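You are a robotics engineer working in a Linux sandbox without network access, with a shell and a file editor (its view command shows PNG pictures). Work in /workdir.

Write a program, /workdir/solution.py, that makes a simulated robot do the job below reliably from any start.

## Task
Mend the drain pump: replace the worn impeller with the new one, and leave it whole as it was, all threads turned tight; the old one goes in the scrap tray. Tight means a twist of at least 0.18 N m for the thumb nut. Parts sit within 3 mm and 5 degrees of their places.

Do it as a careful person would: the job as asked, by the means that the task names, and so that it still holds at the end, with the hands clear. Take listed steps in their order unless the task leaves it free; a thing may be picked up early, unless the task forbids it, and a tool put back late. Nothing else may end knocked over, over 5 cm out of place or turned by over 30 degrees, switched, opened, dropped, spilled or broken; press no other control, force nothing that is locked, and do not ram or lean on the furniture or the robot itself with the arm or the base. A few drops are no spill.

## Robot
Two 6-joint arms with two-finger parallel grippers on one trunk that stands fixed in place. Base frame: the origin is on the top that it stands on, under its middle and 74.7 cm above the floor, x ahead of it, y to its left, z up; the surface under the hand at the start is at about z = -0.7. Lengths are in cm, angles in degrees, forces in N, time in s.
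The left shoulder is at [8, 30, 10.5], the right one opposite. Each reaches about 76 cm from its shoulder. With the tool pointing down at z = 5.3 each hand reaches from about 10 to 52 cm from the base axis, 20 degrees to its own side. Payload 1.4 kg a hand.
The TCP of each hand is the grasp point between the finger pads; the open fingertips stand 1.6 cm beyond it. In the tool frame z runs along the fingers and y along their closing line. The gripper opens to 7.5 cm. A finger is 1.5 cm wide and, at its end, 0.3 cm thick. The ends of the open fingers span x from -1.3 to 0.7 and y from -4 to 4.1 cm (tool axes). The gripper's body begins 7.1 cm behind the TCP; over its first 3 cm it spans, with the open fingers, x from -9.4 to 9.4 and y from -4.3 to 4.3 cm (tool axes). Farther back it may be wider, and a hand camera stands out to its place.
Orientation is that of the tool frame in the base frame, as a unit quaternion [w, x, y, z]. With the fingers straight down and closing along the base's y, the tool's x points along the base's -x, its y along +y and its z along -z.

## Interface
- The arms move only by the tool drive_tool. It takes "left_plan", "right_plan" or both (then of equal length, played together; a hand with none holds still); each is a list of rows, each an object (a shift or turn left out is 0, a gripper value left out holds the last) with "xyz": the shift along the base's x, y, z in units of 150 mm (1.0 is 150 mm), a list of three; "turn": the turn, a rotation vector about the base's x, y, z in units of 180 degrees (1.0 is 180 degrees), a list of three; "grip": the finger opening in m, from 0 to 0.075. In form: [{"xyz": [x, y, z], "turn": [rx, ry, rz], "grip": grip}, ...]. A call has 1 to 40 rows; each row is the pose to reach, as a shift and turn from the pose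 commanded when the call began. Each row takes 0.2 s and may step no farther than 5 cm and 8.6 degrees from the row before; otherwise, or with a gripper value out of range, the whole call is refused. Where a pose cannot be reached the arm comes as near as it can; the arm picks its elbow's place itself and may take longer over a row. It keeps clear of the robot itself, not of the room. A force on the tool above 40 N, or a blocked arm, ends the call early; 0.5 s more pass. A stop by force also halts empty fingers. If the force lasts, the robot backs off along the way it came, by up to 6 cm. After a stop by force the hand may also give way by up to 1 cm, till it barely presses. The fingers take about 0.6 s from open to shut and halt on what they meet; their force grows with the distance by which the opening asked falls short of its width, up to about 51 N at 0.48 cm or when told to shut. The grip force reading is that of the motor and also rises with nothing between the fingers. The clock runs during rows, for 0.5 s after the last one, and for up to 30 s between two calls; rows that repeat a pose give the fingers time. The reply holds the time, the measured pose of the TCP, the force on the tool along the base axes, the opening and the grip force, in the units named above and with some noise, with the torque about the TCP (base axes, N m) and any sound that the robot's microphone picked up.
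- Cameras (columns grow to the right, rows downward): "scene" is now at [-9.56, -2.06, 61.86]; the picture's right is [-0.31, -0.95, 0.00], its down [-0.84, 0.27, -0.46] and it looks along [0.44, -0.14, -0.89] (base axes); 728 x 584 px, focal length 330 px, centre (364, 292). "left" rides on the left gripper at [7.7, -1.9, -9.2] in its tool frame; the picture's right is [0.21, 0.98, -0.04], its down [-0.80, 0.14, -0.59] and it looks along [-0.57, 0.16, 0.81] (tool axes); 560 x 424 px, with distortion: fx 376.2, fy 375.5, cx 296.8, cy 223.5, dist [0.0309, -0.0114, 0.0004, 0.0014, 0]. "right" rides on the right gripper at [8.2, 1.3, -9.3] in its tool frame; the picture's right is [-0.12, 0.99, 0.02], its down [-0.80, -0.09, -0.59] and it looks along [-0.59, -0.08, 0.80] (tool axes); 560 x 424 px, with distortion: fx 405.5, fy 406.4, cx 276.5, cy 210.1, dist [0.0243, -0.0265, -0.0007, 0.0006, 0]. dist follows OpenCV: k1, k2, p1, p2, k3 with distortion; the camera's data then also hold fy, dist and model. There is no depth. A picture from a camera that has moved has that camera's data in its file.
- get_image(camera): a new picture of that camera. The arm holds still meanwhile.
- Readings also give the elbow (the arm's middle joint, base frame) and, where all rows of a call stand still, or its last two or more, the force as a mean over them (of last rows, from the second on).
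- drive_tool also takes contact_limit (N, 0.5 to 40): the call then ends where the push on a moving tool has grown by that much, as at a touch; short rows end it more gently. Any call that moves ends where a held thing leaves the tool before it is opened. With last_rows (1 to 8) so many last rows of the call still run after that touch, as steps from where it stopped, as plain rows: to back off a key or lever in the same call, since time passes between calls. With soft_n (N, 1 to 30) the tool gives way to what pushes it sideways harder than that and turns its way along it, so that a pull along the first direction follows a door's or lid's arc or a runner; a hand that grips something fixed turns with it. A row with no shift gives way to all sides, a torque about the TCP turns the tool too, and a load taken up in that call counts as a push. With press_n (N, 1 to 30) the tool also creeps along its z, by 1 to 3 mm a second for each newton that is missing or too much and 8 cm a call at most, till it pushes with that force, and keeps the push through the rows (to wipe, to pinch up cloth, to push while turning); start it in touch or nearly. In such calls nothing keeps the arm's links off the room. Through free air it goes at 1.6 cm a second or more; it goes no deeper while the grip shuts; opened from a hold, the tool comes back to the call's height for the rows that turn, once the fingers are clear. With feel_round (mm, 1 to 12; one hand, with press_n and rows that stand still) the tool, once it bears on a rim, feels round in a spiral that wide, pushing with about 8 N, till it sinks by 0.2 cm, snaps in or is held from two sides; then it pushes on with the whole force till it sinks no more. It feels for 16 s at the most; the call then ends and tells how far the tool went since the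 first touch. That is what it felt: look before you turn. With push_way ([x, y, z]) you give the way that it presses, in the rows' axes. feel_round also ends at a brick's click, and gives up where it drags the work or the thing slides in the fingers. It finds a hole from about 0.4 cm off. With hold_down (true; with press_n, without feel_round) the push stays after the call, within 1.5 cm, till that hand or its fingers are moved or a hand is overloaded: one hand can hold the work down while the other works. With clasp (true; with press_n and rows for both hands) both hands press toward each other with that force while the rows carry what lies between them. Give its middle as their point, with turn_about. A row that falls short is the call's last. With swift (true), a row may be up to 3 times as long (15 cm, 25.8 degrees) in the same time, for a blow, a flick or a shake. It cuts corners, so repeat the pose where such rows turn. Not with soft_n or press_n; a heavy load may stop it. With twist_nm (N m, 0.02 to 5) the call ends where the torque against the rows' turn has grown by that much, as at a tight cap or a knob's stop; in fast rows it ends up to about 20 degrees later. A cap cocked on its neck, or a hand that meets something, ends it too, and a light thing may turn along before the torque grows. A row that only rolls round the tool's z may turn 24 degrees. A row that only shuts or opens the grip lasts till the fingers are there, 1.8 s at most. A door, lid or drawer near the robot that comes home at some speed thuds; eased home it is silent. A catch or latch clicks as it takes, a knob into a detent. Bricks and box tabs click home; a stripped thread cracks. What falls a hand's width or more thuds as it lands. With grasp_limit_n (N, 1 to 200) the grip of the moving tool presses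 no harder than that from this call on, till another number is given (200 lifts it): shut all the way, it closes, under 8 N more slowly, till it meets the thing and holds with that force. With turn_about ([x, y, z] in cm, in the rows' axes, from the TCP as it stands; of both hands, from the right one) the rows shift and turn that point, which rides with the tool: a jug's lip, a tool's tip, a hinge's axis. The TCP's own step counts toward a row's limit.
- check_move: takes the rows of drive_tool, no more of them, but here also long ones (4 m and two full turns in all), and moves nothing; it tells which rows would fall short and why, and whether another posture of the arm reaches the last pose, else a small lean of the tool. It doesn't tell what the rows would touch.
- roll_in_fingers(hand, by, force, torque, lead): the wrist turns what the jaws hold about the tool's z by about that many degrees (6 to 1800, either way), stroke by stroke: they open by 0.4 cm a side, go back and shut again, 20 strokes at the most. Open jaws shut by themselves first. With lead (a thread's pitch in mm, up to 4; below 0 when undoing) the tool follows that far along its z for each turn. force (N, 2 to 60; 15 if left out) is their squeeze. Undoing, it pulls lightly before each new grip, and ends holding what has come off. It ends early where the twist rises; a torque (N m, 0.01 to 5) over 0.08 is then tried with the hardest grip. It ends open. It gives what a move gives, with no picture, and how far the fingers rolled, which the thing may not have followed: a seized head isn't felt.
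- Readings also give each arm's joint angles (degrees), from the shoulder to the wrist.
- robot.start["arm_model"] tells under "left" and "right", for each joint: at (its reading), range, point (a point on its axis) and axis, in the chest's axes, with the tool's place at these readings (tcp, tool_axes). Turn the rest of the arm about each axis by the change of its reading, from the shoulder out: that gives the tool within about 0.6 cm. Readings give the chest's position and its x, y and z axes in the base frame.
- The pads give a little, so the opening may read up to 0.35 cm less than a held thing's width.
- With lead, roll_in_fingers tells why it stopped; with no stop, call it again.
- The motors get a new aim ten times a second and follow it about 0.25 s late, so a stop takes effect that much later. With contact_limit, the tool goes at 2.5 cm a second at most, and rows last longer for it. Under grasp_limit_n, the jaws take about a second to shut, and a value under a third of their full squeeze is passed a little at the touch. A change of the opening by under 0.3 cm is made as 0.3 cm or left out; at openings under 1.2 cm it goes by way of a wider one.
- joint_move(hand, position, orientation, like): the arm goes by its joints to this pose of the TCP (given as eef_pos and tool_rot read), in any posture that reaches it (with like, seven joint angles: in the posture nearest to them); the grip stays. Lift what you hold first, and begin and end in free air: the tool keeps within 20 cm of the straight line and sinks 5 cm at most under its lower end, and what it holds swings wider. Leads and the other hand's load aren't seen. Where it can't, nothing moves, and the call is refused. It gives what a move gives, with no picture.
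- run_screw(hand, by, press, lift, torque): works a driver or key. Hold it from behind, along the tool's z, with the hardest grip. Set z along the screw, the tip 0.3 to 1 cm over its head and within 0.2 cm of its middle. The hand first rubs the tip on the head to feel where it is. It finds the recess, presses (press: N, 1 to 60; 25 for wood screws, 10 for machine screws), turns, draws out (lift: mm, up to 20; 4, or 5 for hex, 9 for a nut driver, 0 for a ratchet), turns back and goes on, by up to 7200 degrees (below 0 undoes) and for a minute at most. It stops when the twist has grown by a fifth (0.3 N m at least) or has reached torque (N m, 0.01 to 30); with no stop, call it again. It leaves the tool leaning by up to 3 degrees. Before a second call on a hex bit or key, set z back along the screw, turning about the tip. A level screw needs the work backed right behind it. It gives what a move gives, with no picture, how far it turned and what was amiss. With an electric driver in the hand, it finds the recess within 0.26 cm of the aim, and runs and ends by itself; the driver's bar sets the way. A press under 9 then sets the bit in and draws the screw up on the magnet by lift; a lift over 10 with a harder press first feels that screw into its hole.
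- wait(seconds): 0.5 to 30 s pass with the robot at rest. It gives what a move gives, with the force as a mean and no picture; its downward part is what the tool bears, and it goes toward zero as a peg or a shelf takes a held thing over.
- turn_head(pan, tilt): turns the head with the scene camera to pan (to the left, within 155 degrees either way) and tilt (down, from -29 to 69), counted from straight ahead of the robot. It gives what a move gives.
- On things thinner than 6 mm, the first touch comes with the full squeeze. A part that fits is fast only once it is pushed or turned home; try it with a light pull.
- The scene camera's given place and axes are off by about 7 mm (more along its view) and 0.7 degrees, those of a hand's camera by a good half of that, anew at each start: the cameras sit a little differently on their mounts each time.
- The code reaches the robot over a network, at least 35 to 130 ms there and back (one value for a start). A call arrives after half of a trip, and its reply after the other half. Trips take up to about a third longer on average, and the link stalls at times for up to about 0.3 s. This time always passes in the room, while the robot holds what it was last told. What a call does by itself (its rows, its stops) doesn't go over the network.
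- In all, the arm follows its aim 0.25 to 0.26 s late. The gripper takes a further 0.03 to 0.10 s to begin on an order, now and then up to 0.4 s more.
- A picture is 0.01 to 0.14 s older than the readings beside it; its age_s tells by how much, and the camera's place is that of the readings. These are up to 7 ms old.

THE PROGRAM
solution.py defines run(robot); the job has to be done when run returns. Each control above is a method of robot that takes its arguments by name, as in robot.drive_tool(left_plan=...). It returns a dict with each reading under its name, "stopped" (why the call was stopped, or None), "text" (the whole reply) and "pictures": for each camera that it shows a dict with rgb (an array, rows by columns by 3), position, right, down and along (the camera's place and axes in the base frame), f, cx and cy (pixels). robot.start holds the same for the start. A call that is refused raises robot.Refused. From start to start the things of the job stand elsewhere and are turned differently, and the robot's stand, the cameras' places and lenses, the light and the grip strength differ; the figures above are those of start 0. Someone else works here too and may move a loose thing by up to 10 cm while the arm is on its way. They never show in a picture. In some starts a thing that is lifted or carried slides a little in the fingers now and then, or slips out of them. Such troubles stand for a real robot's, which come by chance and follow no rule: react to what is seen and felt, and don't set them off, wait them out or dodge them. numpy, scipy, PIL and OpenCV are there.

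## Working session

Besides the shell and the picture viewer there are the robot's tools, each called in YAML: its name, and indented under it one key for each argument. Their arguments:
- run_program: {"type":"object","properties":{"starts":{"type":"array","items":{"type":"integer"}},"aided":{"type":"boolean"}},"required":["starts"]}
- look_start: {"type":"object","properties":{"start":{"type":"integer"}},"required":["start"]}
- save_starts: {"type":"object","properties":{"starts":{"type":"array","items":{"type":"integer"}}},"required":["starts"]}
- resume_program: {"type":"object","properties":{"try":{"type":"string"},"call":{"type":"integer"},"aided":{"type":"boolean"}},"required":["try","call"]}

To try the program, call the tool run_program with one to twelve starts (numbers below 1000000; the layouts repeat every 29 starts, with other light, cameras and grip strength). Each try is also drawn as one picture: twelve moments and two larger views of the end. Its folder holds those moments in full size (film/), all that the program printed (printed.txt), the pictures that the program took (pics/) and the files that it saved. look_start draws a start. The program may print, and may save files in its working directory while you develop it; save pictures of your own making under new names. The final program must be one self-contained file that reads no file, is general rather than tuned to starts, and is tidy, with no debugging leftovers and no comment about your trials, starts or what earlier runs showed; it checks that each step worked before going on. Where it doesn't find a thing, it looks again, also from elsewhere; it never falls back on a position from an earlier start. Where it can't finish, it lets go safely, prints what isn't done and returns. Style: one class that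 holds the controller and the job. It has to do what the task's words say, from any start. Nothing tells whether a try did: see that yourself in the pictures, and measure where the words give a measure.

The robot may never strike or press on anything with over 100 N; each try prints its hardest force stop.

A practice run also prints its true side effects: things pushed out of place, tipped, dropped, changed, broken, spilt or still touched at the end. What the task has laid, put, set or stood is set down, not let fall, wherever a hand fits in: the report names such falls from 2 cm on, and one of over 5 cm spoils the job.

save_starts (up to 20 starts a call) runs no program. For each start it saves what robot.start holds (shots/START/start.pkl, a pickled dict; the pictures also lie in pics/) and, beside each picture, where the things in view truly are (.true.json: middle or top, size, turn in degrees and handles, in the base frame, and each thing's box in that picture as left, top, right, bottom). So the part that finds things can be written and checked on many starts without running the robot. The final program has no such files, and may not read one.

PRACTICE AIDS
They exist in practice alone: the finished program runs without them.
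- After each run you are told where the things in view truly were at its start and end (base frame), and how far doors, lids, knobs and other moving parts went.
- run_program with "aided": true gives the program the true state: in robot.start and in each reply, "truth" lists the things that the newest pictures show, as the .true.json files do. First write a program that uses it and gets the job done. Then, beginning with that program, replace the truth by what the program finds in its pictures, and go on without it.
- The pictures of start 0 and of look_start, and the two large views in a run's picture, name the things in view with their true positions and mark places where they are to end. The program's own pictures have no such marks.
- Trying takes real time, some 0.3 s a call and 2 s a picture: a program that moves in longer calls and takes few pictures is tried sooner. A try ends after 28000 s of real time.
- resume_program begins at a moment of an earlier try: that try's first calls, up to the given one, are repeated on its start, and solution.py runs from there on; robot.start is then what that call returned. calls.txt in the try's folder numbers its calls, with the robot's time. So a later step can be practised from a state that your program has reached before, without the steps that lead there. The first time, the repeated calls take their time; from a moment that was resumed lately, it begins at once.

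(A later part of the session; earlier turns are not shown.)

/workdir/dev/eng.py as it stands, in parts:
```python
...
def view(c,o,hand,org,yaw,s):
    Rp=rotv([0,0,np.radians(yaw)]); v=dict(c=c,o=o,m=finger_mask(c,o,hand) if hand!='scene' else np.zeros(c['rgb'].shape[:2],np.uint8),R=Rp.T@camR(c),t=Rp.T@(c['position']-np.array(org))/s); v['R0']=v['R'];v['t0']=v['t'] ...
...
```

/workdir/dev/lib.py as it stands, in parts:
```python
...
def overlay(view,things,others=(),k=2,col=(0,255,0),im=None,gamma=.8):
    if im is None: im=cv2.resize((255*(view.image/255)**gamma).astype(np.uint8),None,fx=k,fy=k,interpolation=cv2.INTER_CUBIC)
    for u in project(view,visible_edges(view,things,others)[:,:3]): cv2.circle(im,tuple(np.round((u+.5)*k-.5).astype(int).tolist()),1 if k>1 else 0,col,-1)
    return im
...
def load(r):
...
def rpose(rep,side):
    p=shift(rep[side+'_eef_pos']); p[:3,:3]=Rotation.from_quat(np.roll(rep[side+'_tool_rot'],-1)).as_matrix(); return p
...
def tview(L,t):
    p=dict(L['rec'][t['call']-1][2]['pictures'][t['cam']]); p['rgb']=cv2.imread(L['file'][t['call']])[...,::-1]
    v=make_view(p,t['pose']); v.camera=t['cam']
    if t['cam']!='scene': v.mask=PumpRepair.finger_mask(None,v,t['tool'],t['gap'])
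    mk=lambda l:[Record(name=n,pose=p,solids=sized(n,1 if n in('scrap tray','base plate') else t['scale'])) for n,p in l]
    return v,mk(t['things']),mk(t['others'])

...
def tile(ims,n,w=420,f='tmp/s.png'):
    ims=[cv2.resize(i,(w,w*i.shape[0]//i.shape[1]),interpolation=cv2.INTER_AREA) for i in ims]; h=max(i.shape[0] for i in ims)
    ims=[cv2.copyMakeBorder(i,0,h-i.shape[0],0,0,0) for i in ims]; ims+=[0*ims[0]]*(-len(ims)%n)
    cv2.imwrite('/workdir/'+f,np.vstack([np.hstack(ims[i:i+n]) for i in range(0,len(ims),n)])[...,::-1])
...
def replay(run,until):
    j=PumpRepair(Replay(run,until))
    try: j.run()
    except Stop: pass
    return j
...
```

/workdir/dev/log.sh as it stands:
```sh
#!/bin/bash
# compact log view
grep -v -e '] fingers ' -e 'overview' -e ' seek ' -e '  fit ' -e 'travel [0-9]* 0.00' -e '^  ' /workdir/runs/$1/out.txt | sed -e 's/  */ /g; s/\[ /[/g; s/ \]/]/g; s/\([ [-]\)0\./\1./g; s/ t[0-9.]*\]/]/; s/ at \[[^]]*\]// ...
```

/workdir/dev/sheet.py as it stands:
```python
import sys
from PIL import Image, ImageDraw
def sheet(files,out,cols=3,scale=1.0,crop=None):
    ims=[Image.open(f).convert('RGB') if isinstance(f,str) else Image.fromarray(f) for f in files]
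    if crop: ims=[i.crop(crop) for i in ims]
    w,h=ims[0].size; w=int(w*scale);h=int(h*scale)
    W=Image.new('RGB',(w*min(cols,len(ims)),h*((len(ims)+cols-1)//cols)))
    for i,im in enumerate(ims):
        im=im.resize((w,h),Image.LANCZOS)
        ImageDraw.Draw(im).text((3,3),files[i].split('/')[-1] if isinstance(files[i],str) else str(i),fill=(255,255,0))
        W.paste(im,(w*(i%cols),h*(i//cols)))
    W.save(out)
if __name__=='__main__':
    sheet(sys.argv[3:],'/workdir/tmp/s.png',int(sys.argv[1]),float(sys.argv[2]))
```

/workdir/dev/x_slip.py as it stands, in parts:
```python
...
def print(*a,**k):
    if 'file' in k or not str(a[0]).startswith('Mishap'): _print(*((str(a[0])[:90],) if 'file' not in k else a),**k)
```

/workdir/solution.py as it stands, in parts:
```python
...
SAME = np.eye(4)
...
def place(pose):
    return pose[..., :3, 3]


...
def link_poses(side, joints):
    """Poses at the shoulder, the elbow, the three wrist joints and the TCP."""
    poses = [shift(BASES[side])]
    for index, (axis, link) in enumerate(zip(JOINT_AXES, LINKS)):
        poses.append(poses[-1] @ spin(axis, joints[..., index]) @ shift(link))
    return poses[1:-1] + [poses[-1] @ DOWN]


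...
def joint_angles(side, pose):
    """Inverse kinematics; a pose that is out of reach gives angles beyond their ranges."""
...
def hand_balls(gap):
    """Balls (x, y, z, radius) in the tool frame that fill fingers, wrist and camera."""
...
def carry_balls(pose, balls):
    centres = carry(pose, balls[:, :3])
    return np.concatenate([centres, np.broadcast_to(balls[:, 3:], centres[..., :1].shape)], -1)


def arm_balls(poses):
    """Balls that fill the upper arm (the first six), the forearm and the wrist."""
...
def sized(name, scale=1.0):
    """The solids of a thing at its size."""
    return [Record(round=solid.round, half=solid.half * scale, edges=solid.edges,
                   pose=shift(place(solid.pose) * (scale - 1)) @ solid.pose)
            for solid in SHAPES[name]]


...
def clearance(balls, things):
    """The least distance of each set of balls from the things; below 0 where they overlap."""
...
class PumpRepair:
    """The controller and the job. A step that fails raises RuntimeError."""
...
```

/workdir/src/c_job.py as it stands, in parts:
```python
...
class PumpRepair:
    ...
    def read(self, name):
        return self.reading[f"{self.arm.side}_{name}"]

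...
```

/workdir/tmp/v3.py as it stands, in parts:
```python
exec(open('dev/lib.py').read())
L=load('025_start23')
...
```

```bash
cd /workdir; cat > dev/mis.sh <<'EOF'
#!/bin/bash
# mishap digest of a run
for d in /workdir/runs/$1_start${2:-*}; do r=$(basename $d); echo "## $r"; bash /workdir/dev/log.sh $r 200 | grep -e FORCED -e MISHAP -e '] found ' | sed -e "s/\['.*//; s/the //g; s/thumb //; s/shaft //; s/clamp //; s/ impeller//; s/ yaw [^ ]*//; s/MISHAP //; s/stopped in row.*limit at/FORCE/; s/(readings.*//" | grep -v 'slipped out' | uniq -c | sed -e 's/^ *1 //; s/^ *//' | tr '\n' ';' | cut -c1-${3:-700}; echo; done
EOF
bash dev/mis.sh 026
```

```text
## 026_start0
[142] FORCED housing rise [-.01 -.01 6.8];[157] found housing fallen err [.07 .17 .13] tilt .1/0;[220] FORCED new travel [-13.76 -1.25 8.25];[238] found new table err [.01 .19 -.01] tilt .8/0;[316] FORCED bar rise [42.58 15.56 1.29];[334] found bar table err [.24 .03 .32] tilt .4/0;

## 026_start10
[24] found scrap tray table err [. .07 .27] tilt .0/0;[126] FORCED bar rise [.02 .01 9.22];[156] found bar fallen err [.22 -.15 .42] tilt .5/0;[181] FORCED housing rise [.03 .12 8.37];[196] found housing fallen err [.17 -.23 .23] tilt .2/0;

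## 026_start11
[198] FORCED new travel [-.34 1.31 9.62];[213] found new fallen err [.05 -.17 .47] tilt 127.7/125;[221] fingers didn't close on new ;[236] found new table err [.12 -.07 .04] tilt .7/0;[324] FORCED bar travel [-15.28 6.7 13.52];[342] found bar table err [.05 -.11 .27] tilt .2/0;[490] found nut table err [12.94 -45.15 -9.2] tilt .0/0;[490] there is no room for hand at nut ;[492] there is no room for hand at nut ;[494] there is no room for hand at nut ;[496] there is no room for hand at nut ;[498] there is no room for hand at nut ;[500] there is no room for hand at nut ;[502] there is no room for hand at nut ;[504] there is no room for hand at nut ;[506] there is no room for hand at nut ;[508] 

## 026_start13

## 026_start14
[57] FORCED nut travel [-15.36 7.31 6.58];[72] found nut table err [.38 .16 .35] tilt .3/0;[131] FORCED nut travel [-6.29 1.51 12.07];[194] nut is not to be seen ;[228] found nut fallen err [.41 .06 .39] tilt 89.0/90;[273] FORCED housing travel [15.69 4.62 13.92];[291] found housing table err [.34 -.11 .56] tilt .6/0;

## 026_start15
[56] FORCED nut travel [-.01 12.78 3.18];[80] found nut table err [3.45 -5.75 -5.25] tilt 1.9/1;[114] found nut table err [3.57 -5.32 -5.01] tilt .0/1;[133] found nut table err [3.45 -5.64 -5.12] tilt .0/1;[152] found nut table err [3.42 -5.64 -5.07] tilt .1/1;[292] FORCED bar travel [-15.29 10.99 13.52];[312] found bar table err [.08 .29 .17] tilt .6/0;[353] FORCED clip rise [-.17 -.08 6.31];[405] found clip fallen err [-.1 .23 -.41] tilt 177.7/180;[431] clip doesn't lie as it was set down ;[444] found clip fallen err [.16 .15 .34] tilt 89.1/90;[462] clip doesn't lie as it was set down ;[475] found clip fallen err [.18 .06 .34] tilt 88.7/90;

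## 026_start16
[30] found scrap tray table err [.45 -.38 .12] tilt .1/0;[160] FORCED housing travel [-7.02 9.21 13.59];[178] found housing fallen err [.26 -.06 .27] tilt 85.4/90;[207] FORCED clip travel [-.14 12.12 1.16];[222] found clip table err [.09 -.01 .16] tilt 1.1/0;[251] FORCED worn travel [6.13 6.1 9.97];[269] found worn fallen err [.39 -.19 -.27] tilt 3.5/0;[282] fingers didn't close on worn ;[291] fingers didn't close on worn ;[300] fingers didn't close on worn ;[309] fingers didn't close on worn ;[318] fingers didn't close on worn ;[327] fingers didn't close on worn ;[336] fingers didn't close on worn ;[346] fingers didn't close on worn ;[356] fingers didn't close on worn ;[365] fingers didn't 

## 026_start17
[104] FORCED nut travel [-6.81 1.18 11.52];[119] found nut fallen err [.32 -.08 .62] tilt 93.4/90;[210] worn doesn't lie as it was set down ;[256] found worn fallen err [-3.11 1.11 4.5] tilt 90.6/0;[283] found worn fallen err [-.09 -.3 -1.36] tilt 175.7/0;[283] there is no room for hand at worn ;[285] there is no room for hand at worn ;[287] there is no room for hand at worn ;[289] there is no room for hand at worn ;[291] there is no room for hand at worn ;[293] there is no room for hand at worn ;[295] there is no room for hand at worn ;[297] there is no room for hand at worn ;[299] there is no room for hand at worn ;[301] there is no room for hand at worn ;[303] there is no room for hand at

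## 026_start19
[57] FORCED nut travel [12.91 5.17 5.75];[78] found nut table err [4.05 2.08 -8.4] tilt 2.3/4;[189] FORCED clip travel [.06 -.01 9.82];[207] found clip fallen err [.48 -.03 -.09] tilt .4/0;[253] FORCED new travel [-5.1 .87 12.79];[317] new is not to be seen ;[379] new is not to be seen ;[441] new is not to be seen ;[503] new is not to be seen ;[519] found new fallen err [.59 -.01 -2.01] tilt 179.2/0;[526] fingers didn't close on new ;[541] found new fallen err [.43 -.04 -.25] tilt 4.8/0;

## 026_start2
[191] FORCED new travel [-9.46 -3.49 12.84];[233] found new fallen err [.64 .08 -.3] tilt 125.0/125;[244] fingers didn't close on new ;[246] there is no room for hand at new ;[249] stopped in row 3 (right hand): arm was blocked (arm near robot's body); commanded pose is now measured one ;[262] fingers didn't close on new ;[275] fingers didn't close on new ;[288] fingers didn't close on new ;[301] fingers didn't close on new ;[314] fingers didn't close on new ;[327] fingers didn't close on new ;[336] fingers didn't close on new ;[351] found new fallen err [.5 .33 -.17] tilt 131.0/125;[366] fingers didn't close on new ;

## 026_start20
[18] found new table err [-.45 -.12 .21] tilt .0/0;[61] FORCED nut travel [5.64 -.1 11.29];[124] nut is not to be seen ;[184] found nut fallen err [33.99 -15.73 .2] tilt 25.1/90;[184] there is no room for hand at nut ;[186] there is no room for hand at nut ;[188] there is no room for hand at nut ;[190] there is no room for hand at nut ;[192] there is no room for hand at nut ;[194] there is no room for hand at nut ;[196] there is no room for hand at nut ;[198] there is no room for hand at nut ;[200] there is no room for hand at nut ;[202] there is no room for hand at nut ;

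## 026_start4
[178] FORCED worn rise [.07 -.09 7.17];[223] found worn fallen err [-.16 .2 -1.56] tilt 179.3/0;[266] found worn fallen err [.04 .28 -1.49] tilt 174.6/0;[291] found worn fallen err [-.02 .23 -1.63] tilt 179.7/0;[308] fingers didn't close on worn ;[310] stopped in row 4 (right hand): held thing tool; commanded pose is now measured one ;[319] stopped in row 4 (right hand): held thing tool; commanded pose is now measured one ;[335] found worn fallen err [. .18 -1.63] tilt 176.8/0;[372] found worn fallen err [.03 .19 -1.64] tilt 179.5/0;[409] found worn fallen err [-.03 .27 -1.61] tilt 179.1/0;[417] fingers didn't close on worn ;[424] FORCE 47 N ;[426] stopped in row 5 (right hand): held thing t
```

```bash
cd /workdir && awk '/STEP worn/{p=1} /^\[214/{p=0} p' runs/026_start17/out.txt | sed -e 's/  */ /g' | cut -c1-210 | tail -18; cat > tmp/v4.py <<'EOF'
exec(open('dev/lib.py').read())
ims=[]
for a in sys.argv[1:]:
    r,cs=a.split(':'); L=load(r)
    for c in map(int,cs.split(',')):
        c=min(L['file'],key=lambda n:abs(n-c)); ts=[t for t in L['tr'] if t['call']==c]
        if ts:
            t=max(ts,key=lambda t:t['match']+(t['things'][0][0]!='pump')); v,th,ot=tview(L,t); im=overlay(v,th,ot,k=2)
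        else: im=cv2.resize(cv2.imread(L['file'][c])[...,::-1],None,fx=2,fy=2)
        cv2.putText(im,f'{r[9:]}:{c}',(10,40),0,1.3,(255,0,255),3); ims.append(im)
tile(ims,3 if len(ims)>4 else 2,520 if len(ims)>4 else 620)
EOF
python tmp/v4.py 026_start17:205,210
```

```text
[210 t362.1] fit worn impeller right 0.32 176 d [ 0.71 0.11 -0.05] [ 0.01 0.04 -2.76] at [ 20.72 -42.84 1.26] err [ 0.62 -1.44 0.36] yaw -149.6/163.0 tilt 0.0/0
[210 t362.1] fit worn impeller right 0.26 175 d [-0.43 0.15 -0.08] [ 0. 0.09 -2.84] at [ 19.59 -42.8 1.23] err [-0.51 -1.4 0.33] yaw -134.6/163.0 tilt 0.1/0
[210 t362.1] fit worn impeller right 0.29 178 d [-0.5 -0.37 0.03] [0.03 0.01 0.04] at [ 19.52 -43.32 1.34] err [-0.58 -1.92 0.44] yaw -116.8/163.0 tilt 0.0/0
[210 t362.1] follow worn impeller 0.32 [ 0.71 0.11 -0.17] at [ 20.72 -42.84 1.26] err [ 0.62 -1.44 0.36] yaw -149.6/163.0 tilt 0.0/0
[210 t362.1] fit worn impeller right 0.28 184 d [ 1.16 -0.44 0.03] [ 0.02 0. -7.44] at [ 19.5 -43.27 1.35] err [-0.6 -1.87 0.45] yaw 67.6/163.0 tilt 0.0/0
[210 t362.1] seek worn impeller right 0.25 0.28 [ 19.5 -43.27 0.08]
[210 t362.1] fit worn impeller right 0.28 180 d [ 1.14 -0.45 0.03] [ 0.03 0.06 -0.21] at [ 19.51 -43.29 1.35] err [-0.59 -1.89 0.45] yaw 29.8/163.0 tilt 0.1/0
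[210 t362.1] seek worn impeller right 0.25 0.28 [ 19.5 -43.29 0.08]
[210 t362.1] fit worn impeller right 0.20 184 d [0.62 0.55 0.02] [-0.05 0.03 -3.37] at [ 18.97 -42.27 1.33] err [-1.13 -0.87 0.43] yaw 56.6/163.0 tilt 0.1/0
[210 t362.1] seek worn impeller right 0.25 0.20 [ 18.97 -42.27 0.07]
[210 t362.1] fit worn impeller right 0.20 183 d [-0.69 0.53 -0.03] [-0.03 -0.08 5.04] at [ 17.67 -42.3 1.29] err [-2.43 -0.9 0.39] yaw 50.0/163.0 tilt 0.1/0
[210 t362.1] seek worn impeller right 0.25 0.20 [ 17.67 -42.3 0.02]
[210 t362.1] fit worn impeller right 0.20 182 d [ 0.22 0.35 -0.01] [ 0. 0.03 -0.9 ] at [ 18.57 -42.5 1.3 ] err [-1.53 -1.1 0.4 ] yaw 14.1/163.0 tilt 0.0/0
[210 t362.1] seek worn impeller right 0.25 0.20 [ 18.57 -42.5 0.04]
[210 t362.1] fit worn impeller right 0.28 183 d [ 1.18 -0.48 0.05] [ 0.05 0.05 -5.58] at [ 19.52 -43.32 1.36] err [-0.58 -1.92 0.46] yaw -5.6/163.0 tilt 0.1/0
[210 t362.1] seek worn impeller right 0.25 0.28 [ 19.51 -43.32 0.1 ]
[210 t362.1] MISHAP the worn impeller doesn't lie as it was set down ['scrap', 'set_down'] [ 19.97 -42.79 6.7 ]
[213 t364.9] overview 0.96 154
```

View /workdir/tmp/s.png

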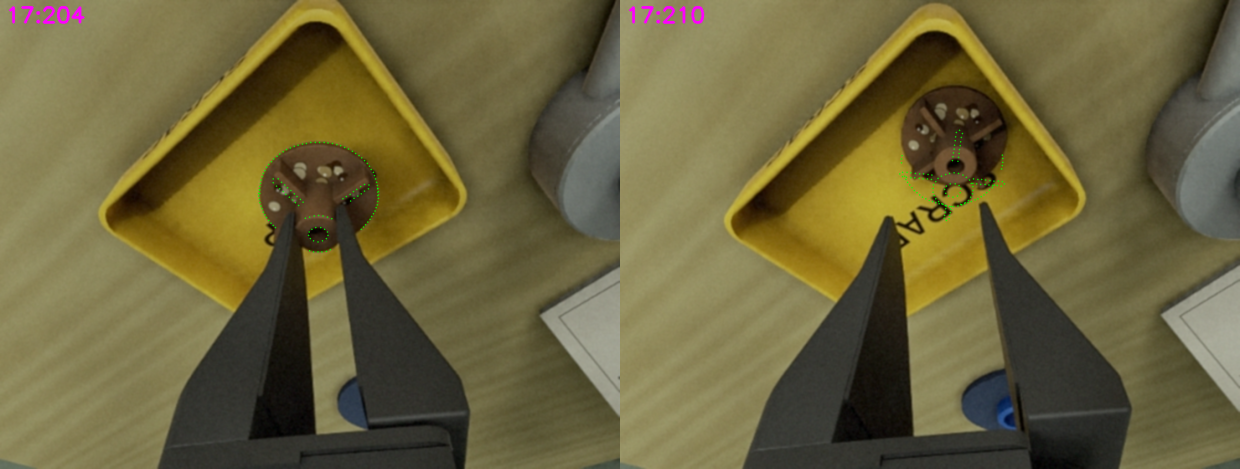

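```bash
cd /workdir && cat > dev/rd.py <<'EOF'
exec(open('/workdir/dev/lib.py').read())
L=load(sys.argv[1]); name=sys.argv[4] if sys.argv[4:] else 'zzz'
for n in range(int(sys.argv[2]),int(sys.argv[3])+1):
    c,k,r=L['rec'][n-1]
    if c=='drive_tool':
        s=[x for x in k if x.endswith('plan')][0]; p=k[s]; s=s[:-4]
        print(n,len(p),np.array(p[-1]['xyz'])*15,p[0].get('grip',''),r[s+'eef_pos'],r[s+'ft_force'],r[s+'finger_gap'],[(t['centre'],t['tilt']) for t in r.get('truth',[]) if name in t['name']])
    else: print(n,c,[(t['centre'],t['tilt']) for t in r.get('truth',[]) if name in t['name']])
EOF
python dev/rd.py 026_start17 203 210 worn; grep -h '] down ' runs/026*/out.txt | sed -e 's/.*down //; s/\[ */[/' | awk '{n=NF; z=$(n-1); gsub(/\]/,"",z); if(z=="") z=$(n-2); printf "%s %.2f; ", substr($1,1,4), z-$n}'
```

```text
203 2 [-0.31 -0.14 -1.81]  [20.19, -43.48, 6.06] [0.7, 0.2, 0.9] 1.47 [([20.3, -42.7, 3.9], 0)]
204 get_image [([20.3, -42.7, 3.9], 0)]
205 5 [-0.07  0.07 -2.87]  [19.98, -43.34, 3.16] [0.3, -0.2, 0.4] 1.47 [([20.1, -42.6, 1.0], 0)]
206 1 [-0.   -0.   -0.35]  [20.0, -43.29, 2.99] [0.2, -1.9, 2.5] 1.47 [([20.1, -42.6, 0.9], 0)]
207 1 [-0.   -0.   -0.35]  [19.96, -43.33, 2.98] [1.1, -0.9, 6.2] 1.47 [([20.1, -42.6, 0.9], 0)]
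208 1 [-0.  0.  0.] 0.03111683564338682 [19.94, -43.34, 2.6] [-0.3, 1.4, 0.3] 3.08 [([20.1, -42.6, 0.9], 0)]
209 6 [0.03 0.   4.01]  [19.97, -43.23, 6.22] [-0.5, 0.7, -1.0] 3.08 [([20.1, -41.4, 0.9], 0)]
210 get_image [([20.1, -41.4, 0.9], 0)]
thum -0.09; thum -0.08; clam 0.09; hous -0.04; shaf 0.01; worn 0.26; thum 0.15; thum 0.03; clam 0.97; hous 0.12; shaf 0.10; worn 0.54; thum -0.12; thum 0.05; clam 0.00; hous -0.06; shaf 0.14; worn 0.75; clam 0.36; thum -0.20; thum -0.09; clam -0.02; hous -0.10; shaf -0.02; worn 0.40; thum -0.07; thum 0.58; clam -0.03; hous -0.03; shaf 0.05; worn 0.76; thum -0.14; thum 0.02; clam 0.07; hous 0.00; shaf 1.33; shaf 1.52; shaf 0.38; worn 0.66; thum 0.02; thum -0.09; clam 0.06; hous 0.35; shaf -0.04; thum -0.09; thum 0.16; clam 0.11; hous 0.09; shaf 0.00; worn 0.52; thum -0.34; thum -0.06; clam 0.00; hous -0.03; shaf 0.16; worn 0.26; new 0.06; thum -0.05; thum -0.06; clam 0.15; hous -0.07; shaf -0.03; worn 0.36; thum 0.06; thum 0.08; clam 0.11; hous -0.03; shaf 0.00; worn 0.24; worn 0.41; 
```

```bash
cd /workdir && bash dev/log.sh 026_start16 150| awk '/^\[269/{p=1} /^\[301/{p=0} p' | cut -c1-130; python dev/rd.py 026_start16 278 283 worn;  bash dev/log.sh 026_start2 150| awk '/^\[233/{p=1} /^\[276/{p=0} p' | cut -c1-130; python dev/rd.py 026_start2 240 244 new; python tmp/v4.py 026_start16:280,289 026_start2:242,260 026_start11:219 026_start19:524
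```

```text
[269] inspect worn impeller [22.5 -30. .54] 1.40 4
[269] fallen worn impeller 4 .51 .80 err [.39 -.19 -.27] yaw -100.4/-98.0 tilt 3.5/0 3.47
[269] found worn impeller fallen err [.39 -.19 -.27] yaw -100.4/-98.0 tilt 3.5/0
[269] odd worn impeller 4.62 [. .01 .95] .54 3.20 58
[271] follow worn impeller .61 [.16 -.03 -.03] err [.56 -.21 -.3] yaw -100.8/-98.0 tilt 2.6/0
[274] follow worn impeller .64 [-.26 .1 .26] err [.34 -.09 -.04] yaw -100.7/-98.0 tilt .9/0
[275] odd worn impeller 4.62 [-.02 -.04 1.12] 2.93 3.66 108
[277] follow worn impeller .73 [.03 -.06 -.1] err [.38 -.15 -.14] yaw -100.2/-98.0 tilt .7/0
[280] follow worn impeller .73 [-.12 .07 .11] err [.27 -.1 -.03] yaw -99.9/-98.0 tilt .4/0
[282] MISHAP the fingers didn't close on the worn impeller ['take', 'close_on'] [27.48 -27.59 2.28]
[284] odd worn impeller 4.62 [-. -. 1.16] .10 .40 104
[286] follow worn impeller .77 [-.13 -.17 .07] err [.24 -.17 .05] yaw -99.4/-101.0 tilt .6/0
[289] follow worn impeller .80 [-.04 . -.03] err [.21 -.17 .02] yaw -99.9/-101.0 tilt .8/0
[291] MISHAP the fingers didn't close on the worn impeller ['take', 'close_on'] [27.3 -27.71 2.53]
[293] odd worn impeller 4.62 [-.01 -.04 1.12] 2.79 2.28 109
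[295] follow worn impeller .80 [.06 .11 .02] err [.17 -.06 .03] yaw -99.8/-100.0 tilt .7/0
[298] follow worn impeller .73 [-. . -.02] err [.16 -.06 .01] yaw -99.5/-100.0 tilt .5/0
[300] MISHAP the fingers didn't close on the worn impeller ['take', 'close_on'] [27.37 -27.44 2.55]
[302] odd worn impeller 4.62 [-.02 -.04 1.14] 2.72 2.34 115
[304] follow worn impeller .77 [.12 -.06 .06] err [.28 -.13 .07] yaw -99.5/-99.0 tilt .8/0
[307] follow worn impeller .76 [-.07 .01 -.08] err [.21 -.11 -.01] yaw -99.1/-99.0 tilt .6/0
[309] MISHAP the fingers didn't close on the worn impeller ['take', 'close_on'] [27.55 -27.6 2.66]
[311] odd worn impeller 4.62 [.03 .05 1.08] 4.15 4.66 101
[313] follow worn impeller .76 [-.03 -.06 .06] err [.18 -.08 .04] yaw -98.0/-100.0 tilt .6/0
[316] follow worn impeller .80 [-.05 .09 -.03] err [.13 .02 .01] yaw -98.6/-100.0 tilt .7/0
[318] MISHAP the fingers didn't close on the worn impeller ['take', 'close_on'] [27.47 -27.73 2.5]
[320] odd worn impeller 4.62 [-.01 -.03 1.04] 2.13 1.44 113
[322] follow worn impeller .79 [.07 -.13 .04] err [.2 -.01 .05] yaw -98.6/-101.0 tilt .5/0
[325] follow worn impeller .73 [-.03 -.08 -.05] err [.17 -.1 .01] yaw -99.0/-101.0 tilt .7/0
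[327] MISHAP the fingers didn't close on the worn impeller ['take', 'close_on'] [27.4 -27.75 2.57]
[329] odd worn impeller 4.62 [.03 .05 .96] 4.42 5.05 116
[331] follow worn impeller .82 [-.1 -.12 .03] err [.17 -.11 .04] yaw -99.3/-103.0 tilt .5/0
[334] follow worn impeller .77 [.01 .08 -.02] err [.18 -.03 .02] yaw -98.5/-103.0 tilt .5/0
[336] MISHAP the fingers didn't close on the worn impeller ['take', 'close_on'] [27.36 -27.92 2.42]
[338] odd worn impeller 4.62 [.04 .07 1.01] 6.31 6.74 115
[340] follow worn impeller .78 [.02 -.16 -.02] err [.2 -.19 .] yaw -99.3/-105.0 tilt .4/0
[344] follow worn impeller .77 [-.06 .15 .02] err [.14 -.04 .02] yaw -99.5/-105.0 tilt .4/0
[346] MISHAP the fingers didn't close on the worn impeller ['take', 'close_on'] [27.39 -27.99 2.38]
[348] odd worn impeller 4.62 [.02 .03 1.17] 2.53 2.90 126
[350] follow worn impeller .82 [.18 -.06 .02] err [.21 -. .03] yaw -100.1/-105.0 tilt .5/0
[354] follow worn impeller .78 [-.08 -.07 .01] err [.14 -.08 .05] yaw -100.0/-105.0 tilt .4/0
[356] MISHAP the fingers didn't close on the worn impeller ['take', 'close_on'] [27.46 -28.05 2.47]
[358] odd worn impeller 4.62 [.01 .01 .94] .85 1.14 140
[360] follow worn impeller .75 [.21 -.02 .01] err [.25 -.1 .06] yaw -100.2/-108.0 tilt .5/0
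[363] follow worn impeller .76 [-.05 .04 -.04] err [.2 -.06 .01] yaw -100.4/-108.0 tilt .6/0
[365] MISHAP the fingers didn't close on the worn impeller ['take', 'close_on'] [27.4 -28. 2.38]
[367] odd worn impeller 4.62 [.03 .05 1.06] 3.94 4.41 141
[369] follow worn impeller .75 [-.11 -.2 .02] err [.19 -.17 .04] yaw -100.5/-108.0 tilt .6/0
[372] follow worn impeller .77 [-.04 .05 -.01] err [.16 -.12 .03] yaw -101.0/-108.0 tilt .6/0
[374] MISHAP the fingers didn't close on the worn impeller ['take', 'close_on'] [27.3 -28.18 2.57]
[377] end clamp bar err [-.19 .16 .26] yaw -119.8/-119.0 tilt .3/0
[377] end scrap tray err [.45 -.38 .12] yaw 108.1/-71.0 tilt .1/0
[377] end new impeller err [.27 -.32 .11] yaw 32.3/-29.0 tilt .0/0
[377] end leaflet err [.21 -.42 -.06] yaw -88.1/-89.0 tilt .0/0
[377] cpu 64.81
278 3 [ 0.14 -0.1  -2.24]  [27.39, -27.32, 4.16] [-0.1, -1.0, 1.1] 6.1 [([27.1, -27.3, 2.7], 0)]
279 2 [ 0.1  -0.06 -1.8 ]  [27.43, -27.31, 2.28] [-0.5, 0.5, 0.8] 6.1 [([27.1, -27.3, 2.7], 0)]
280 get_image [([27.1, -27.3, 2.7], 0)]
281 1 [0. 0. 0.] 0.0 [27.62, -27.57, 2.25] [-0.3, -0.7, 1.0] 4.21 [([27.0, -27.5, 2.7], 0)]
282 1 [-0.  0.  0.] 0.0611943714251836 [27.55, -27.51, 2.27] [-0.7, -0.5, 0.4] 6.1 [([27.0, -27.4, 2.7], 0)]
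283 1 [0. 0. 0.] 0.0611943714251836 [27.55, -27.51, 2.27] [-0.7, 0.5, -0.3] 6.1 [([27.0, -27.4, 2.7], 0)]
[233] inspect new impeller [9.97 -5.25 2.58] 1.91 9
[233] fallen new impeller 5 .61 .31 err [.64 .08 -.3] yaw 64.0/75.0 tilt 125.0/125 124.97
[233] found new impeller fallen err [.64 .08 -.3] yaw 64.0/75.0 tilt 125.0/125
[233] odd new impeller 4.59 [-.31 -.44 -.15] 123.65 17.55 2
[235] follow new impeller .95 [-.03 -.14 .05] err [.62 -.06 -.25] yaw 64.0/75.0 tilt 125.1/125
[236] !! drive_tool ["right hand out of reach, approached as far as the arm can: row 2 (row 2: the arm would meet the robot's body
[237] !! drive_tool ["right hand out of reach, approached as far as the arm can: row 1 (row 1: the arm would meet the robot's body
[238] !! drive_tool ["right hand out of reach, approached as far as the arm can: row 1 (row 1: the arm would meet the robot's body
[239] !! drive_tool ["right hand out of reach, approached as far as the arm can: row 1 (row 1: the arm would meet the robot's body
[240] !! drive_tool ["right hand out of reach, approached as far as the arm can: row 1 (row 1: the arm would meet the robot's body
[241] !! drive_tool ["right hand out of reach, approached as far as the arm can: row 1 (row 1: the arm would meet the robot's body
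[242] follow new impeller .94 [-.03 .03 .06] err [.58 -.03 -.19] yaw 63.9/75.0 tilt 125.2/125
[244] MISHAP the fingers didn't close on the new impeller ['take', 'close_on'] [11.31 -4.11 7.63]
[246] MISHAP there is no room for the hand at the new impeller ['take', 'reach_for', 'odd_grasp', 'choose'] [10.62 -3.73 13.42]
[248] odd new impeller 4.59 [-.37 -.45 .04] 119.85 15.36 3
[249] !! drive_tool ["right hand out of reach, approached as far as the arm can: row 3 (row 3: the arm would meet the robot's body
[249] MISHAP stopped in row 3 (right hand): the arm was blocked (arm near the robot's body); the commanded pose is now the measure
[251] odd new impeller 4.59 [-.25 -.36 -.03] 121.12 18.29 2
[252] !! drive_tool ["right hand out of reach, approached as far as the arm can: row 3 (row 3: the arm would meet the robot's body
[253] follow new impeller .95 [-.04 .03 -.07] err [.54 . -.26] yaw 63.8/75.0 tilt 125.2/125
[254] !! drive_tool ["right hand out of reach, approached as far as the arm can: row 1 (row 1: the arm would meet the robot's body
[255] !! drive_tool ["right hand out of reach, approached as far as the arm can: row 1 (row 1: the arm would meet the robot's body
[256] !! drive_tool ["right hand out of reach, approached as far as the arm can: row 1 (row 1: the arm would meet the robot's body
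[257] !! drive_tool ["right hand out of reach, approached as far as the arm can: row 1 (row 1: the arm would meet the robot's body
[258] !! drive_tool ["right hand out of reach, approached as far as the arm can: row 1 (row 1: the arm would meet the robot's body
[259] !! drive_tool ["right hand out of reach, approached as far as the arm can: row 1 (row 1: the arm would meet the robot's body
[260] follow new impeller .95 [. -. -.] err [.54 . -.27] yaw 63.9/75.0 tilt 125.2/125
[262] MISHAP the fingers didn't close on the new impeller ['take', 'close_on'] [10.75 -3.4 9.48]
[264] odd new impeller 4.59 [-.48 -.68 -.18] 123.97 17.52 4
[265] !! drive_tool ["right hand out of reach, approached as far as the arm can: row 3 (row 3: the arm would meet the robot's body
[266] follow new impeller .97 [.02 -. .03] err [.56 -. -.23] yaw 64.0/75.0 tilt 125.1/125
[267] !! drive_tool ["right hand out of reach, approached as far as the arm can: row 1 (row 1: the arm would meet the robot's body
[268] !! drive_tool ["right hand out of reach, approached as far as the arm can: row 1 (row 1: the arm would meet the robot's body
[269] !! drive_tool ["right hand out of reach, approached as far as the arm can: row 1 (row 1: the arm would meet the robot's body
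[270] !! drive_tool ["right hand out of reach, approached as far as the arm can: row 1 (row 1: the arm would meet the robot's body
[271] !! drive_tool ["right hand out of reach, approached as far as the arm can: row 1 (row 1: the arm would meet the robot's body
[272] !! drive_tool ["right hand out of reach, approached as far as the arm can: row 1 (row 1: the arm would meet the robot's body
[273] follow new impeller .97 [. . -.] err [.57 . -.24] yaw 64.1/75.0 tilt 125.0/125
[275] MISHAP the fingers didn't close on the new impeller ['take', 'close_on'] [10.66 -3.5 9.33]
[277] odd new impeller 4.59 [-.33 -.45 -.12] 120.01 17.87 3
[278] !! drive_tool ["right hand out of reach, approached as far as the arm can: row 2 (row 2: the arm would meet the robot's body
[279] follow new impeller .93 [.1 -.01 -.02] err [.67 -.01 -.26] yaw 64.0/75.0 tilt 125.3/125
[280] !! drive_tool ["right hand out of reach, approached as far as the arm can: row 1 (row 1: the arm would meet the robot's body
[281] !! drive_tool ["right hand out of reach, approached as far as the arm can: row 1 (row 1: the arm would meet the robot's body
[282] !! drive_tool ["right hand out of reach, approached as far as the arm can: row 1 (row 1: the arm would meet the robot's body
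[283] !! drive_tool ["right hand out of reach, approached as far as the arm can: row 1 (row 1: the arm would meet the robot's body
[284] !! drive_tool ["right hand out of reach, approached as far as the arm can: row 1 (row 1: the arm would meet the robot's body
[285] !! drive_tool ["right hand out of reach, approached as far as the arm can: row 1 (row 1: the arm would meet the robot's body
[286] follow new impeller .94 [.01 -. .02] err [.68 -.01 -.23] yaw 64.1/75.0 tilt 125.3/125
[288] MISHAP the fingers didn't close on the new impeller ['take', 'close_on'] [10.76 -4.25 10.38]
[290] odd new impeller 4.59 [-.53 -.71 -.28] 122.29 16.51 1
[291] !! drive_tool ["right hand out of reach, approached as far as the arm can: row 2 (row 2: the arm would meet the robot's body
[292] follow new impeller .91 [-.16 -.02 -.03] err [.52 -.04 -.27] yaw 64.1/75.0 tilt 125.2/125
[293] !! drive_tool ["right hand out of reach, approached as far as the arm can: row 1 (row 1: the arm would meet the robot's body
[294] !! drive_tool ["right hand out of reach, approached as far as the arm can: row 1 (row 1: the arm would meet the robot's body
[295] !! drive_tool ["right hand out of reach, approached as far as the arm can: row 1 (row 1: the arm would meet the robot's body
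[296] !! drive_tool ["right hand out of reach, approached as far as the arm can: row 1 (row 1: the arm would meet the robot's body
[297] !! drive_tool ["right hand out of reach, approached as far as the arm can: row 1 (row 1: the arm would meet the robot's body
[298] !! drive_tool ["right hand out of reach, approached as far as the arm can: row 1 (row 1: the arm would meet the robot's body
[299] follow new impeller .91 [.02 -. -.03] err [.54 -.03 -.3] yaw 64.2/75.0 tilt 125.2/125
[301] MISHAP the fingers didn't close on the new impeller ['take', 'close_on'] [10.84 -5.57 10.67]
[303] odd new impeller 4.59 [-.45 -.52 -.08] 120.68 13.85 1
[304] !! drive_tool ["right hand out of reach, approached as far as the arm can: row 2 (row 2: the arm would meet the robot's body
[305] follow new impeller .99 [-.02 .13 -.05] err [.51 .09 -.35] yaw 64.0/75.0 tilt 125.2/125
[306] !! drive_tool ["right hand out of reach, approached as far as the arm can: row 1 (row 1: the arm would meet the robot's body
[307] !! drive_tool ["right hand out of reach, approached as far as the arm can: row 1 (row 1: the arm would meet the robot's body
[308] !! drive_tool ["right hand out of reach, approached as far as the arm can: row 1 (row 1: the arm would meet the robot's body
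[309] !! drive_tool ["right hand out of reach, approached as far as the arm can: row 1 (row 1: the arm would meet the robot's body
[310] !! drive_tool ["right hand out of reach, approached as far as the arm can: row 1 (row 1: the arm would meet the robot's body
[311] !! drive_tool ["right hand out of reach, approached as far as the arm can: row 1 (row 1: the arm would meet the robot's body
[312] follow new impeller 1.00 [-. -.04 -.01] err [.51 .05 -.35] yaw 64.0/75.0 tilt 125.2/125
[314] MISHAP the fingers didn't close on the new impeller ['take', 'close_on'] [10.61 -5.55 11.32]
[316] odd new impeller 4.59 [-.61 -.85 -.37] 122.74 17.30 3
[317] !! drive_tool ["right hand out of reach, approached as far as the arm can: row 2 (row 2: the arm would meet the robot's body
[318] follow new impeller .98 [-.08 -.09 .01] err [.43 -.04 -.34] yaw 64.2/75.0 tilt 125.1/125
[319] !! drive_tool ["right hand out of reach, approached as far as the arm can: row 1 (row 1: the arm would meet the robot's body
[320] !! drive_tool ["right hand out of reach, approached as far as the arm can: row 1 (row 1: the arm would meet the robot's body
[321] !! drive_tool ["right hand out of reach, approached as far as the arm can: row 1 (row 1: the arm would meet the robot's body
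[322] !! drive_tool ["right hand out of reach, approached as far as the arm can: row 1 (row 1: the arm would meet the robot's body
[323] !! drive_tool ["right hand out of reach, approached as far as the arm can: row 1 (row 1: the arm would meet the robot's body
[324] !! drive_tool ["right hand out of reach, approached as far as the arm can: row 1 (row 1: the arm would meet the robot's body
[325] follow new impeller .96 [.02 .03 -.01] err [.45 -.01 -.35] yaw 64.3/75.0 tilt 125.1/125
[327] MISHAP the fingers didn't close on the new impeller ['take', 'close_on'] [10.63 -5.21 11.24]
[329] odd new impeller 4.59 [-1.07 -.88 .28] 93.69 31.93 4
[331] follow new impeller .66 [.23 .19 .27] err [.67 .19 -.08] yaw 64.0/75.0 tilt 124.9/125
[334] follow new impeller .64 [-.09 .01 -.05] err [.59 .19 -.13] yaw 64.0/75.0 tilt 125.0/125
[336] MISHAP the fingers didn't close on the new impeller ['take', 'close_on'] [9.43 -3.81 4.46]
[338] odd new impeller 4.59 [-.55 -.76 -.26] 120.20 18.62 1
[339] !! drive_tool ["right hand out of reach, approached as far as the arm can: row 24 (row 24: the arm would meet the robot's bo
[340] follow new impeller .34 [-.06 .03 -.09] err [-2.07 -1.88 -.21] yaw 64.2/123.0 tilt 124.8/125
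[342] inspect new impeller [11. -4.5 .58] .00 1
[345] inspect new impeller [14. -.5 .58] .45 2
[348] inspect new impeller [12.76 -2.05 2.58] .81 3
[351] inspect new impeller [12.76 -2.05 2.58] .86 4
[351] fallen new impeller 4 .50 .30 err [.5 .33 -.17] yaw -60.8/123.0 tilt 131.0/125 130.97
[351] found new impeller fallen err [.5 .33 -.17] yaw -60.8/123.0 tilt 131.0/125
[351] odd new impeller 4.59 [.88 .43 -.44] 125.31 15.53 17
[353] follow new impeller .66 [.05 -.02 -.] err [.56 .32 -.18] yaw -61.0/123.0 tilt 131.3/125
[358] follow new impeller .54 [.29 .19 -.02] err [.85 .5 -.2] yaw -60.8/123.0 tilt 131.1/125
[359] odd new impeller 4.59 [.56 .3 -.23] 131.78 11.80 30
[361] follow new impeller .71 [-.4 -.17 -.18] err [.45 .31 -.36] yaw -60.1/123.0 tilt 130.0/125
[364] follow new impeller .66 [-.02 .05 .01] err [.43 .36 -.35] yaw -60.1/123.0 tilt 130.2/125
[366] MISHAP the fingers didn't close on the new impeller ['take', 'close_on'] [13.24 -2.07 5.15]
[369] end clamp bar err [.98 .17 -.05] yaw 99.8/100.0 tilt .5/0
[369] end scrap tray err [.78 .14 -.24] yaw 90.2/-90.0 tilt .3/0
[369] end new impeller err [.03 .56 -.35] yaw -60.1/110.0 tilt 130.2/129
[369] end leaflet err [.18 .36 -.32] yaw -100.8/-101.0 tilt .0/0
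[369] cpu 76.63
240 6 [ 0.05 -1.54 -3.29]  [11.56, -3.92, 8.36] [0.5, 0.5, 0.6] 6.07 [([9.4, -5.0, 3.2], 125)]
241 6 [ 0.05 -1.54 -3.29]  [11.56, -3.92, 8.36] [0.3, 0.2, 1.2] 6.07 [([9.4, -5.0, 3.2], 125)]
242 get_image [([9.4, -5.0, 3.2], 125)]
243 1 [ 0. -0.  0.] 0.0 [12.09, -3.98, 8.27] [1.5, 0.2, 0.7] 0.0 [([9.4, -5.0, 3.2], 125)]
244 1 [-0. -0.  0.] 0.060931550394820136 [12.17, -4.99, 8.55] [2.1, -0.3, 1.1] 6.14 [([9.4, -5.0, 3.2], 125)]
```

View /workdir/tmp/s.png

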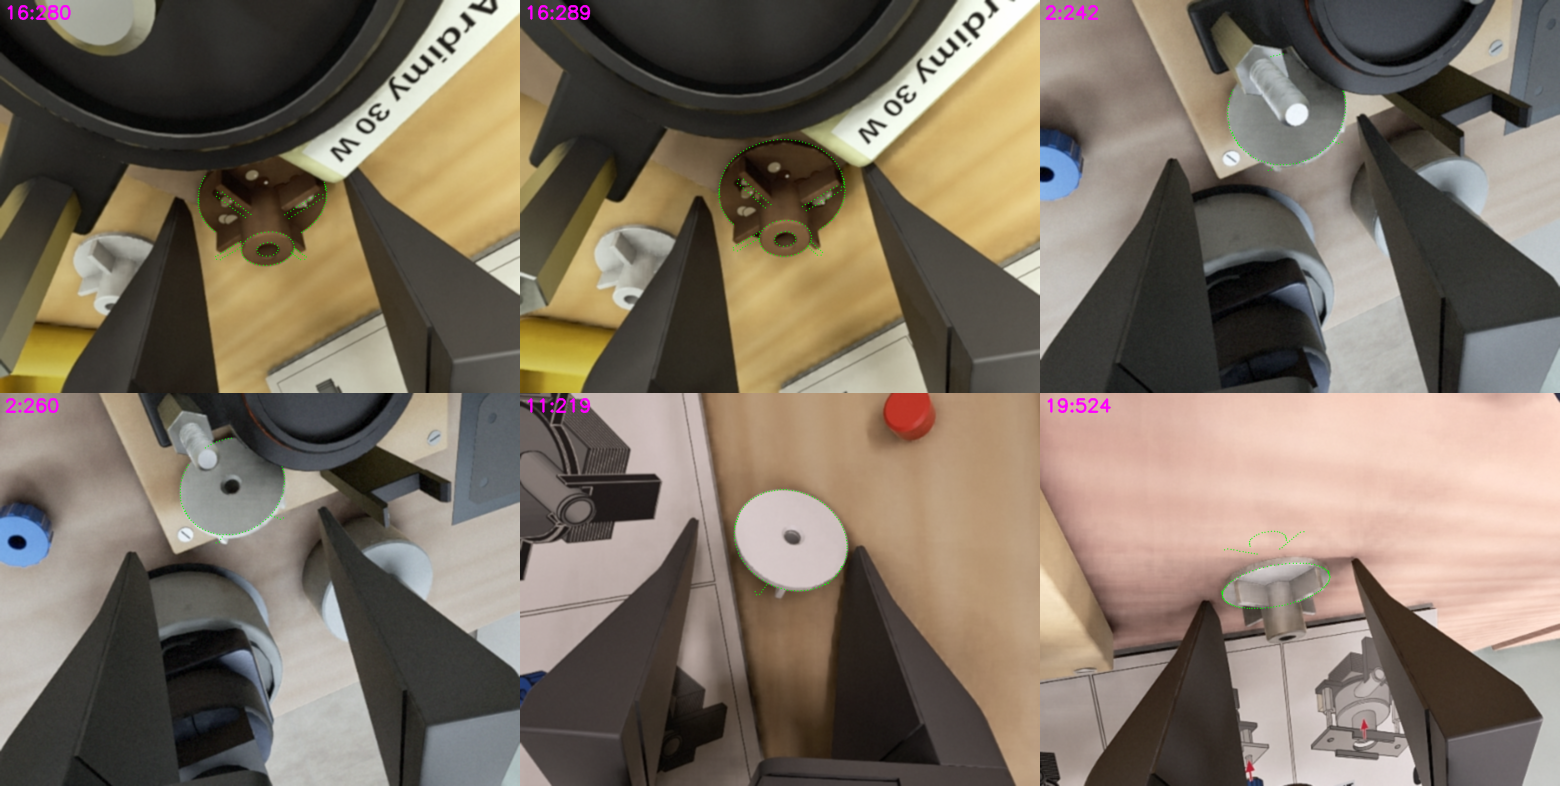

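```bash
cd /workdir && cp solution.py tmp/sol_026.py && cat > dev/extract.py <<'EOF'
# replay a run with the solution that made it; dump each search (state, views, truth) to runs/R/searches.pkl
import sys,os,copy
exec(open('/workdir/dev/lib.py').read())
os.makedirs('/tmp/x%d'%os.getpid()); os.chdir('/tmp/x%d'%os.getpid())
exec(open('/workdir/tmp/sol_%s.py'%sys.argv[1]).read())
_se,_cl=PumpRepair.search,PumpRepair.clues
def se(self,thing,*a):
    st={k:v for k,v in vars(self).items() if k not in('robot','reading')}
    keep=[a.view for a in self.arms]
    for x in self.arms: x.view=None
    st,th=copy.deepcopy((st,thing))
    for x,v in zip(self.arms,keep): x.view=v
    OUT.append(dict(state=st,thing=th,views=[],call=_N[0])); return _se(self,thing,*a)
def cl(self,view,thing):
    OUT[-1]['views'].append((view.call,view.camera,view.pose,np.packbits(view.mask))); return _cl(self,view,thing)
PumpRepair.search,PumpRepair.clues=se,cl
for s in sys.argv[2:]:
    r=f'{sys.argv[1]}_start{s}'; OUT=[]; _N[0]=0; _REC.clear(); _TR.clear(); _S=Record(n=0,rng=None,parts=[])
    try: replay(r,9999)
    except AssertionError as e: print(r,'diverged',e)
    pickle.dump(OUT,open(f'/workdir/runs/{r}/searches.pkl','wb')); print(r,len(OUT),flush=True)
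EOF
export OMP_NUM_THREADS=1; (python dev/extract.py 026 0 2 4 10 11 20 > tmp/x1.out 2>&1 &) ; (python dev/extract.py 026 14 15 16 17 19 > tmp/x2.out 2>&1 &)
cat > tmp/v5.py <<'EOF'
exec(open('dev/lib.py').read())
T=sized('trunk')
for f in sorted(glob.glob('runs/02[2-6]_*/log.pkl')):
    L=pickle.load(open(f,'rb')); last=None
    for n,(c,k,r) in enumerate(L['rec'],1):
        if c=='drive_tool' and "meet the robot's body" in r['text']:
            s=[x for x in k if x.endswith('plan')][0]; rows=len(k[s]); side=s[:-5]
            line_=[l for l in r['text'].split('\n') if 'meet' in l][0]
            if not (f'row {rows}' in line_ or f'to {rows}' in line_ or f'-{rows}' in line_): continue
            p=rpose(r,side)
            if last is not None and norm(place(p)-last)<1: continue
            last=place(p); hb=carry_balls(p,hand_balls(r[side+'_finger_gap'])); ab=arm_balls(link_poses(side,joint_angles(side,p))); B=np.vstack([hb,ab[6:]])
            d=np.array([clearance(B[:,None],[Record(solids=[t],pose=SAME,margin=0)]) for t in T]); i=np.unravel_index(d.argmin(),d.shape)
            ap=(norm((hb[:11,None]-ab[None,:6])[...,:3],axis=-1)-hb[:11,None,3]-ab[None,:6,3]).min()
            print(f[5:-8],n,place(p),'trunk %.1f'%d.min(),int(i[0]),int(i[1]),'self %.1f'%ap)
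EOF
python tmp/v5.py
```

```text
024_start11 140 [ 7.92 15.61  7.95] trunk 5.1 3 43 self 5.1
024_start9 15 [  3.73 -17.58  10.29] trunk 4.4 4 28 self 4.5
025_start3 14 [ 8.46 19.86  9.51] trunk 3.4 3 31 self 2.3
025_start9 15 [  3.7  -17.57  10.29] trunk 4.4 4 28 self 4.5
026_start2 249 [11.57 -4.96 12.24] trunk 3.2 2 5 self 15.9
026_start2 252 [11.49 -4.14 10.53] trunk 2.5 2 5 self 16.4
026_start20 179 [ 5.42 14.47 12.48] trunk 5.9 3 47 self 3.7
026_start4 481 [ 18.15 -15.08   8.65] trunk 1.7 4 0 self 0.6
026_start4 487 [ 18.47 -14.54   7.01] trunk 1.3 4 0 self 1.3
026_start4 648 [ 14.   -49.9    5.23] trunk 1.8 4 0 self 0.4
026_start4 676 [ 14.47 -50.42   3.91] trunk 2.5 4 0 self 1.4
026_start4 700 [ 14.22 -49.86   5.23] trunk 1.8 4 0 self 0.4
```

```bash
cd /workdir && sleep 420; cat tmp/x1.out tmp/x2.out
```

```text
The pump is mended.
026_start0
Stopped because the new impeller could not be put in its place. Not done:
026_start2
Stopped because the clamp bar could not be put in its place. Not done:
026_start4
The pump is mended.
026_start14
The pump is mended.
026_start15
Stopped because the worn impeller could not be put in its place. Not done:
026_start16
Stopped because the worn impeller could not be put in its place. Not done:
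026_start17
```

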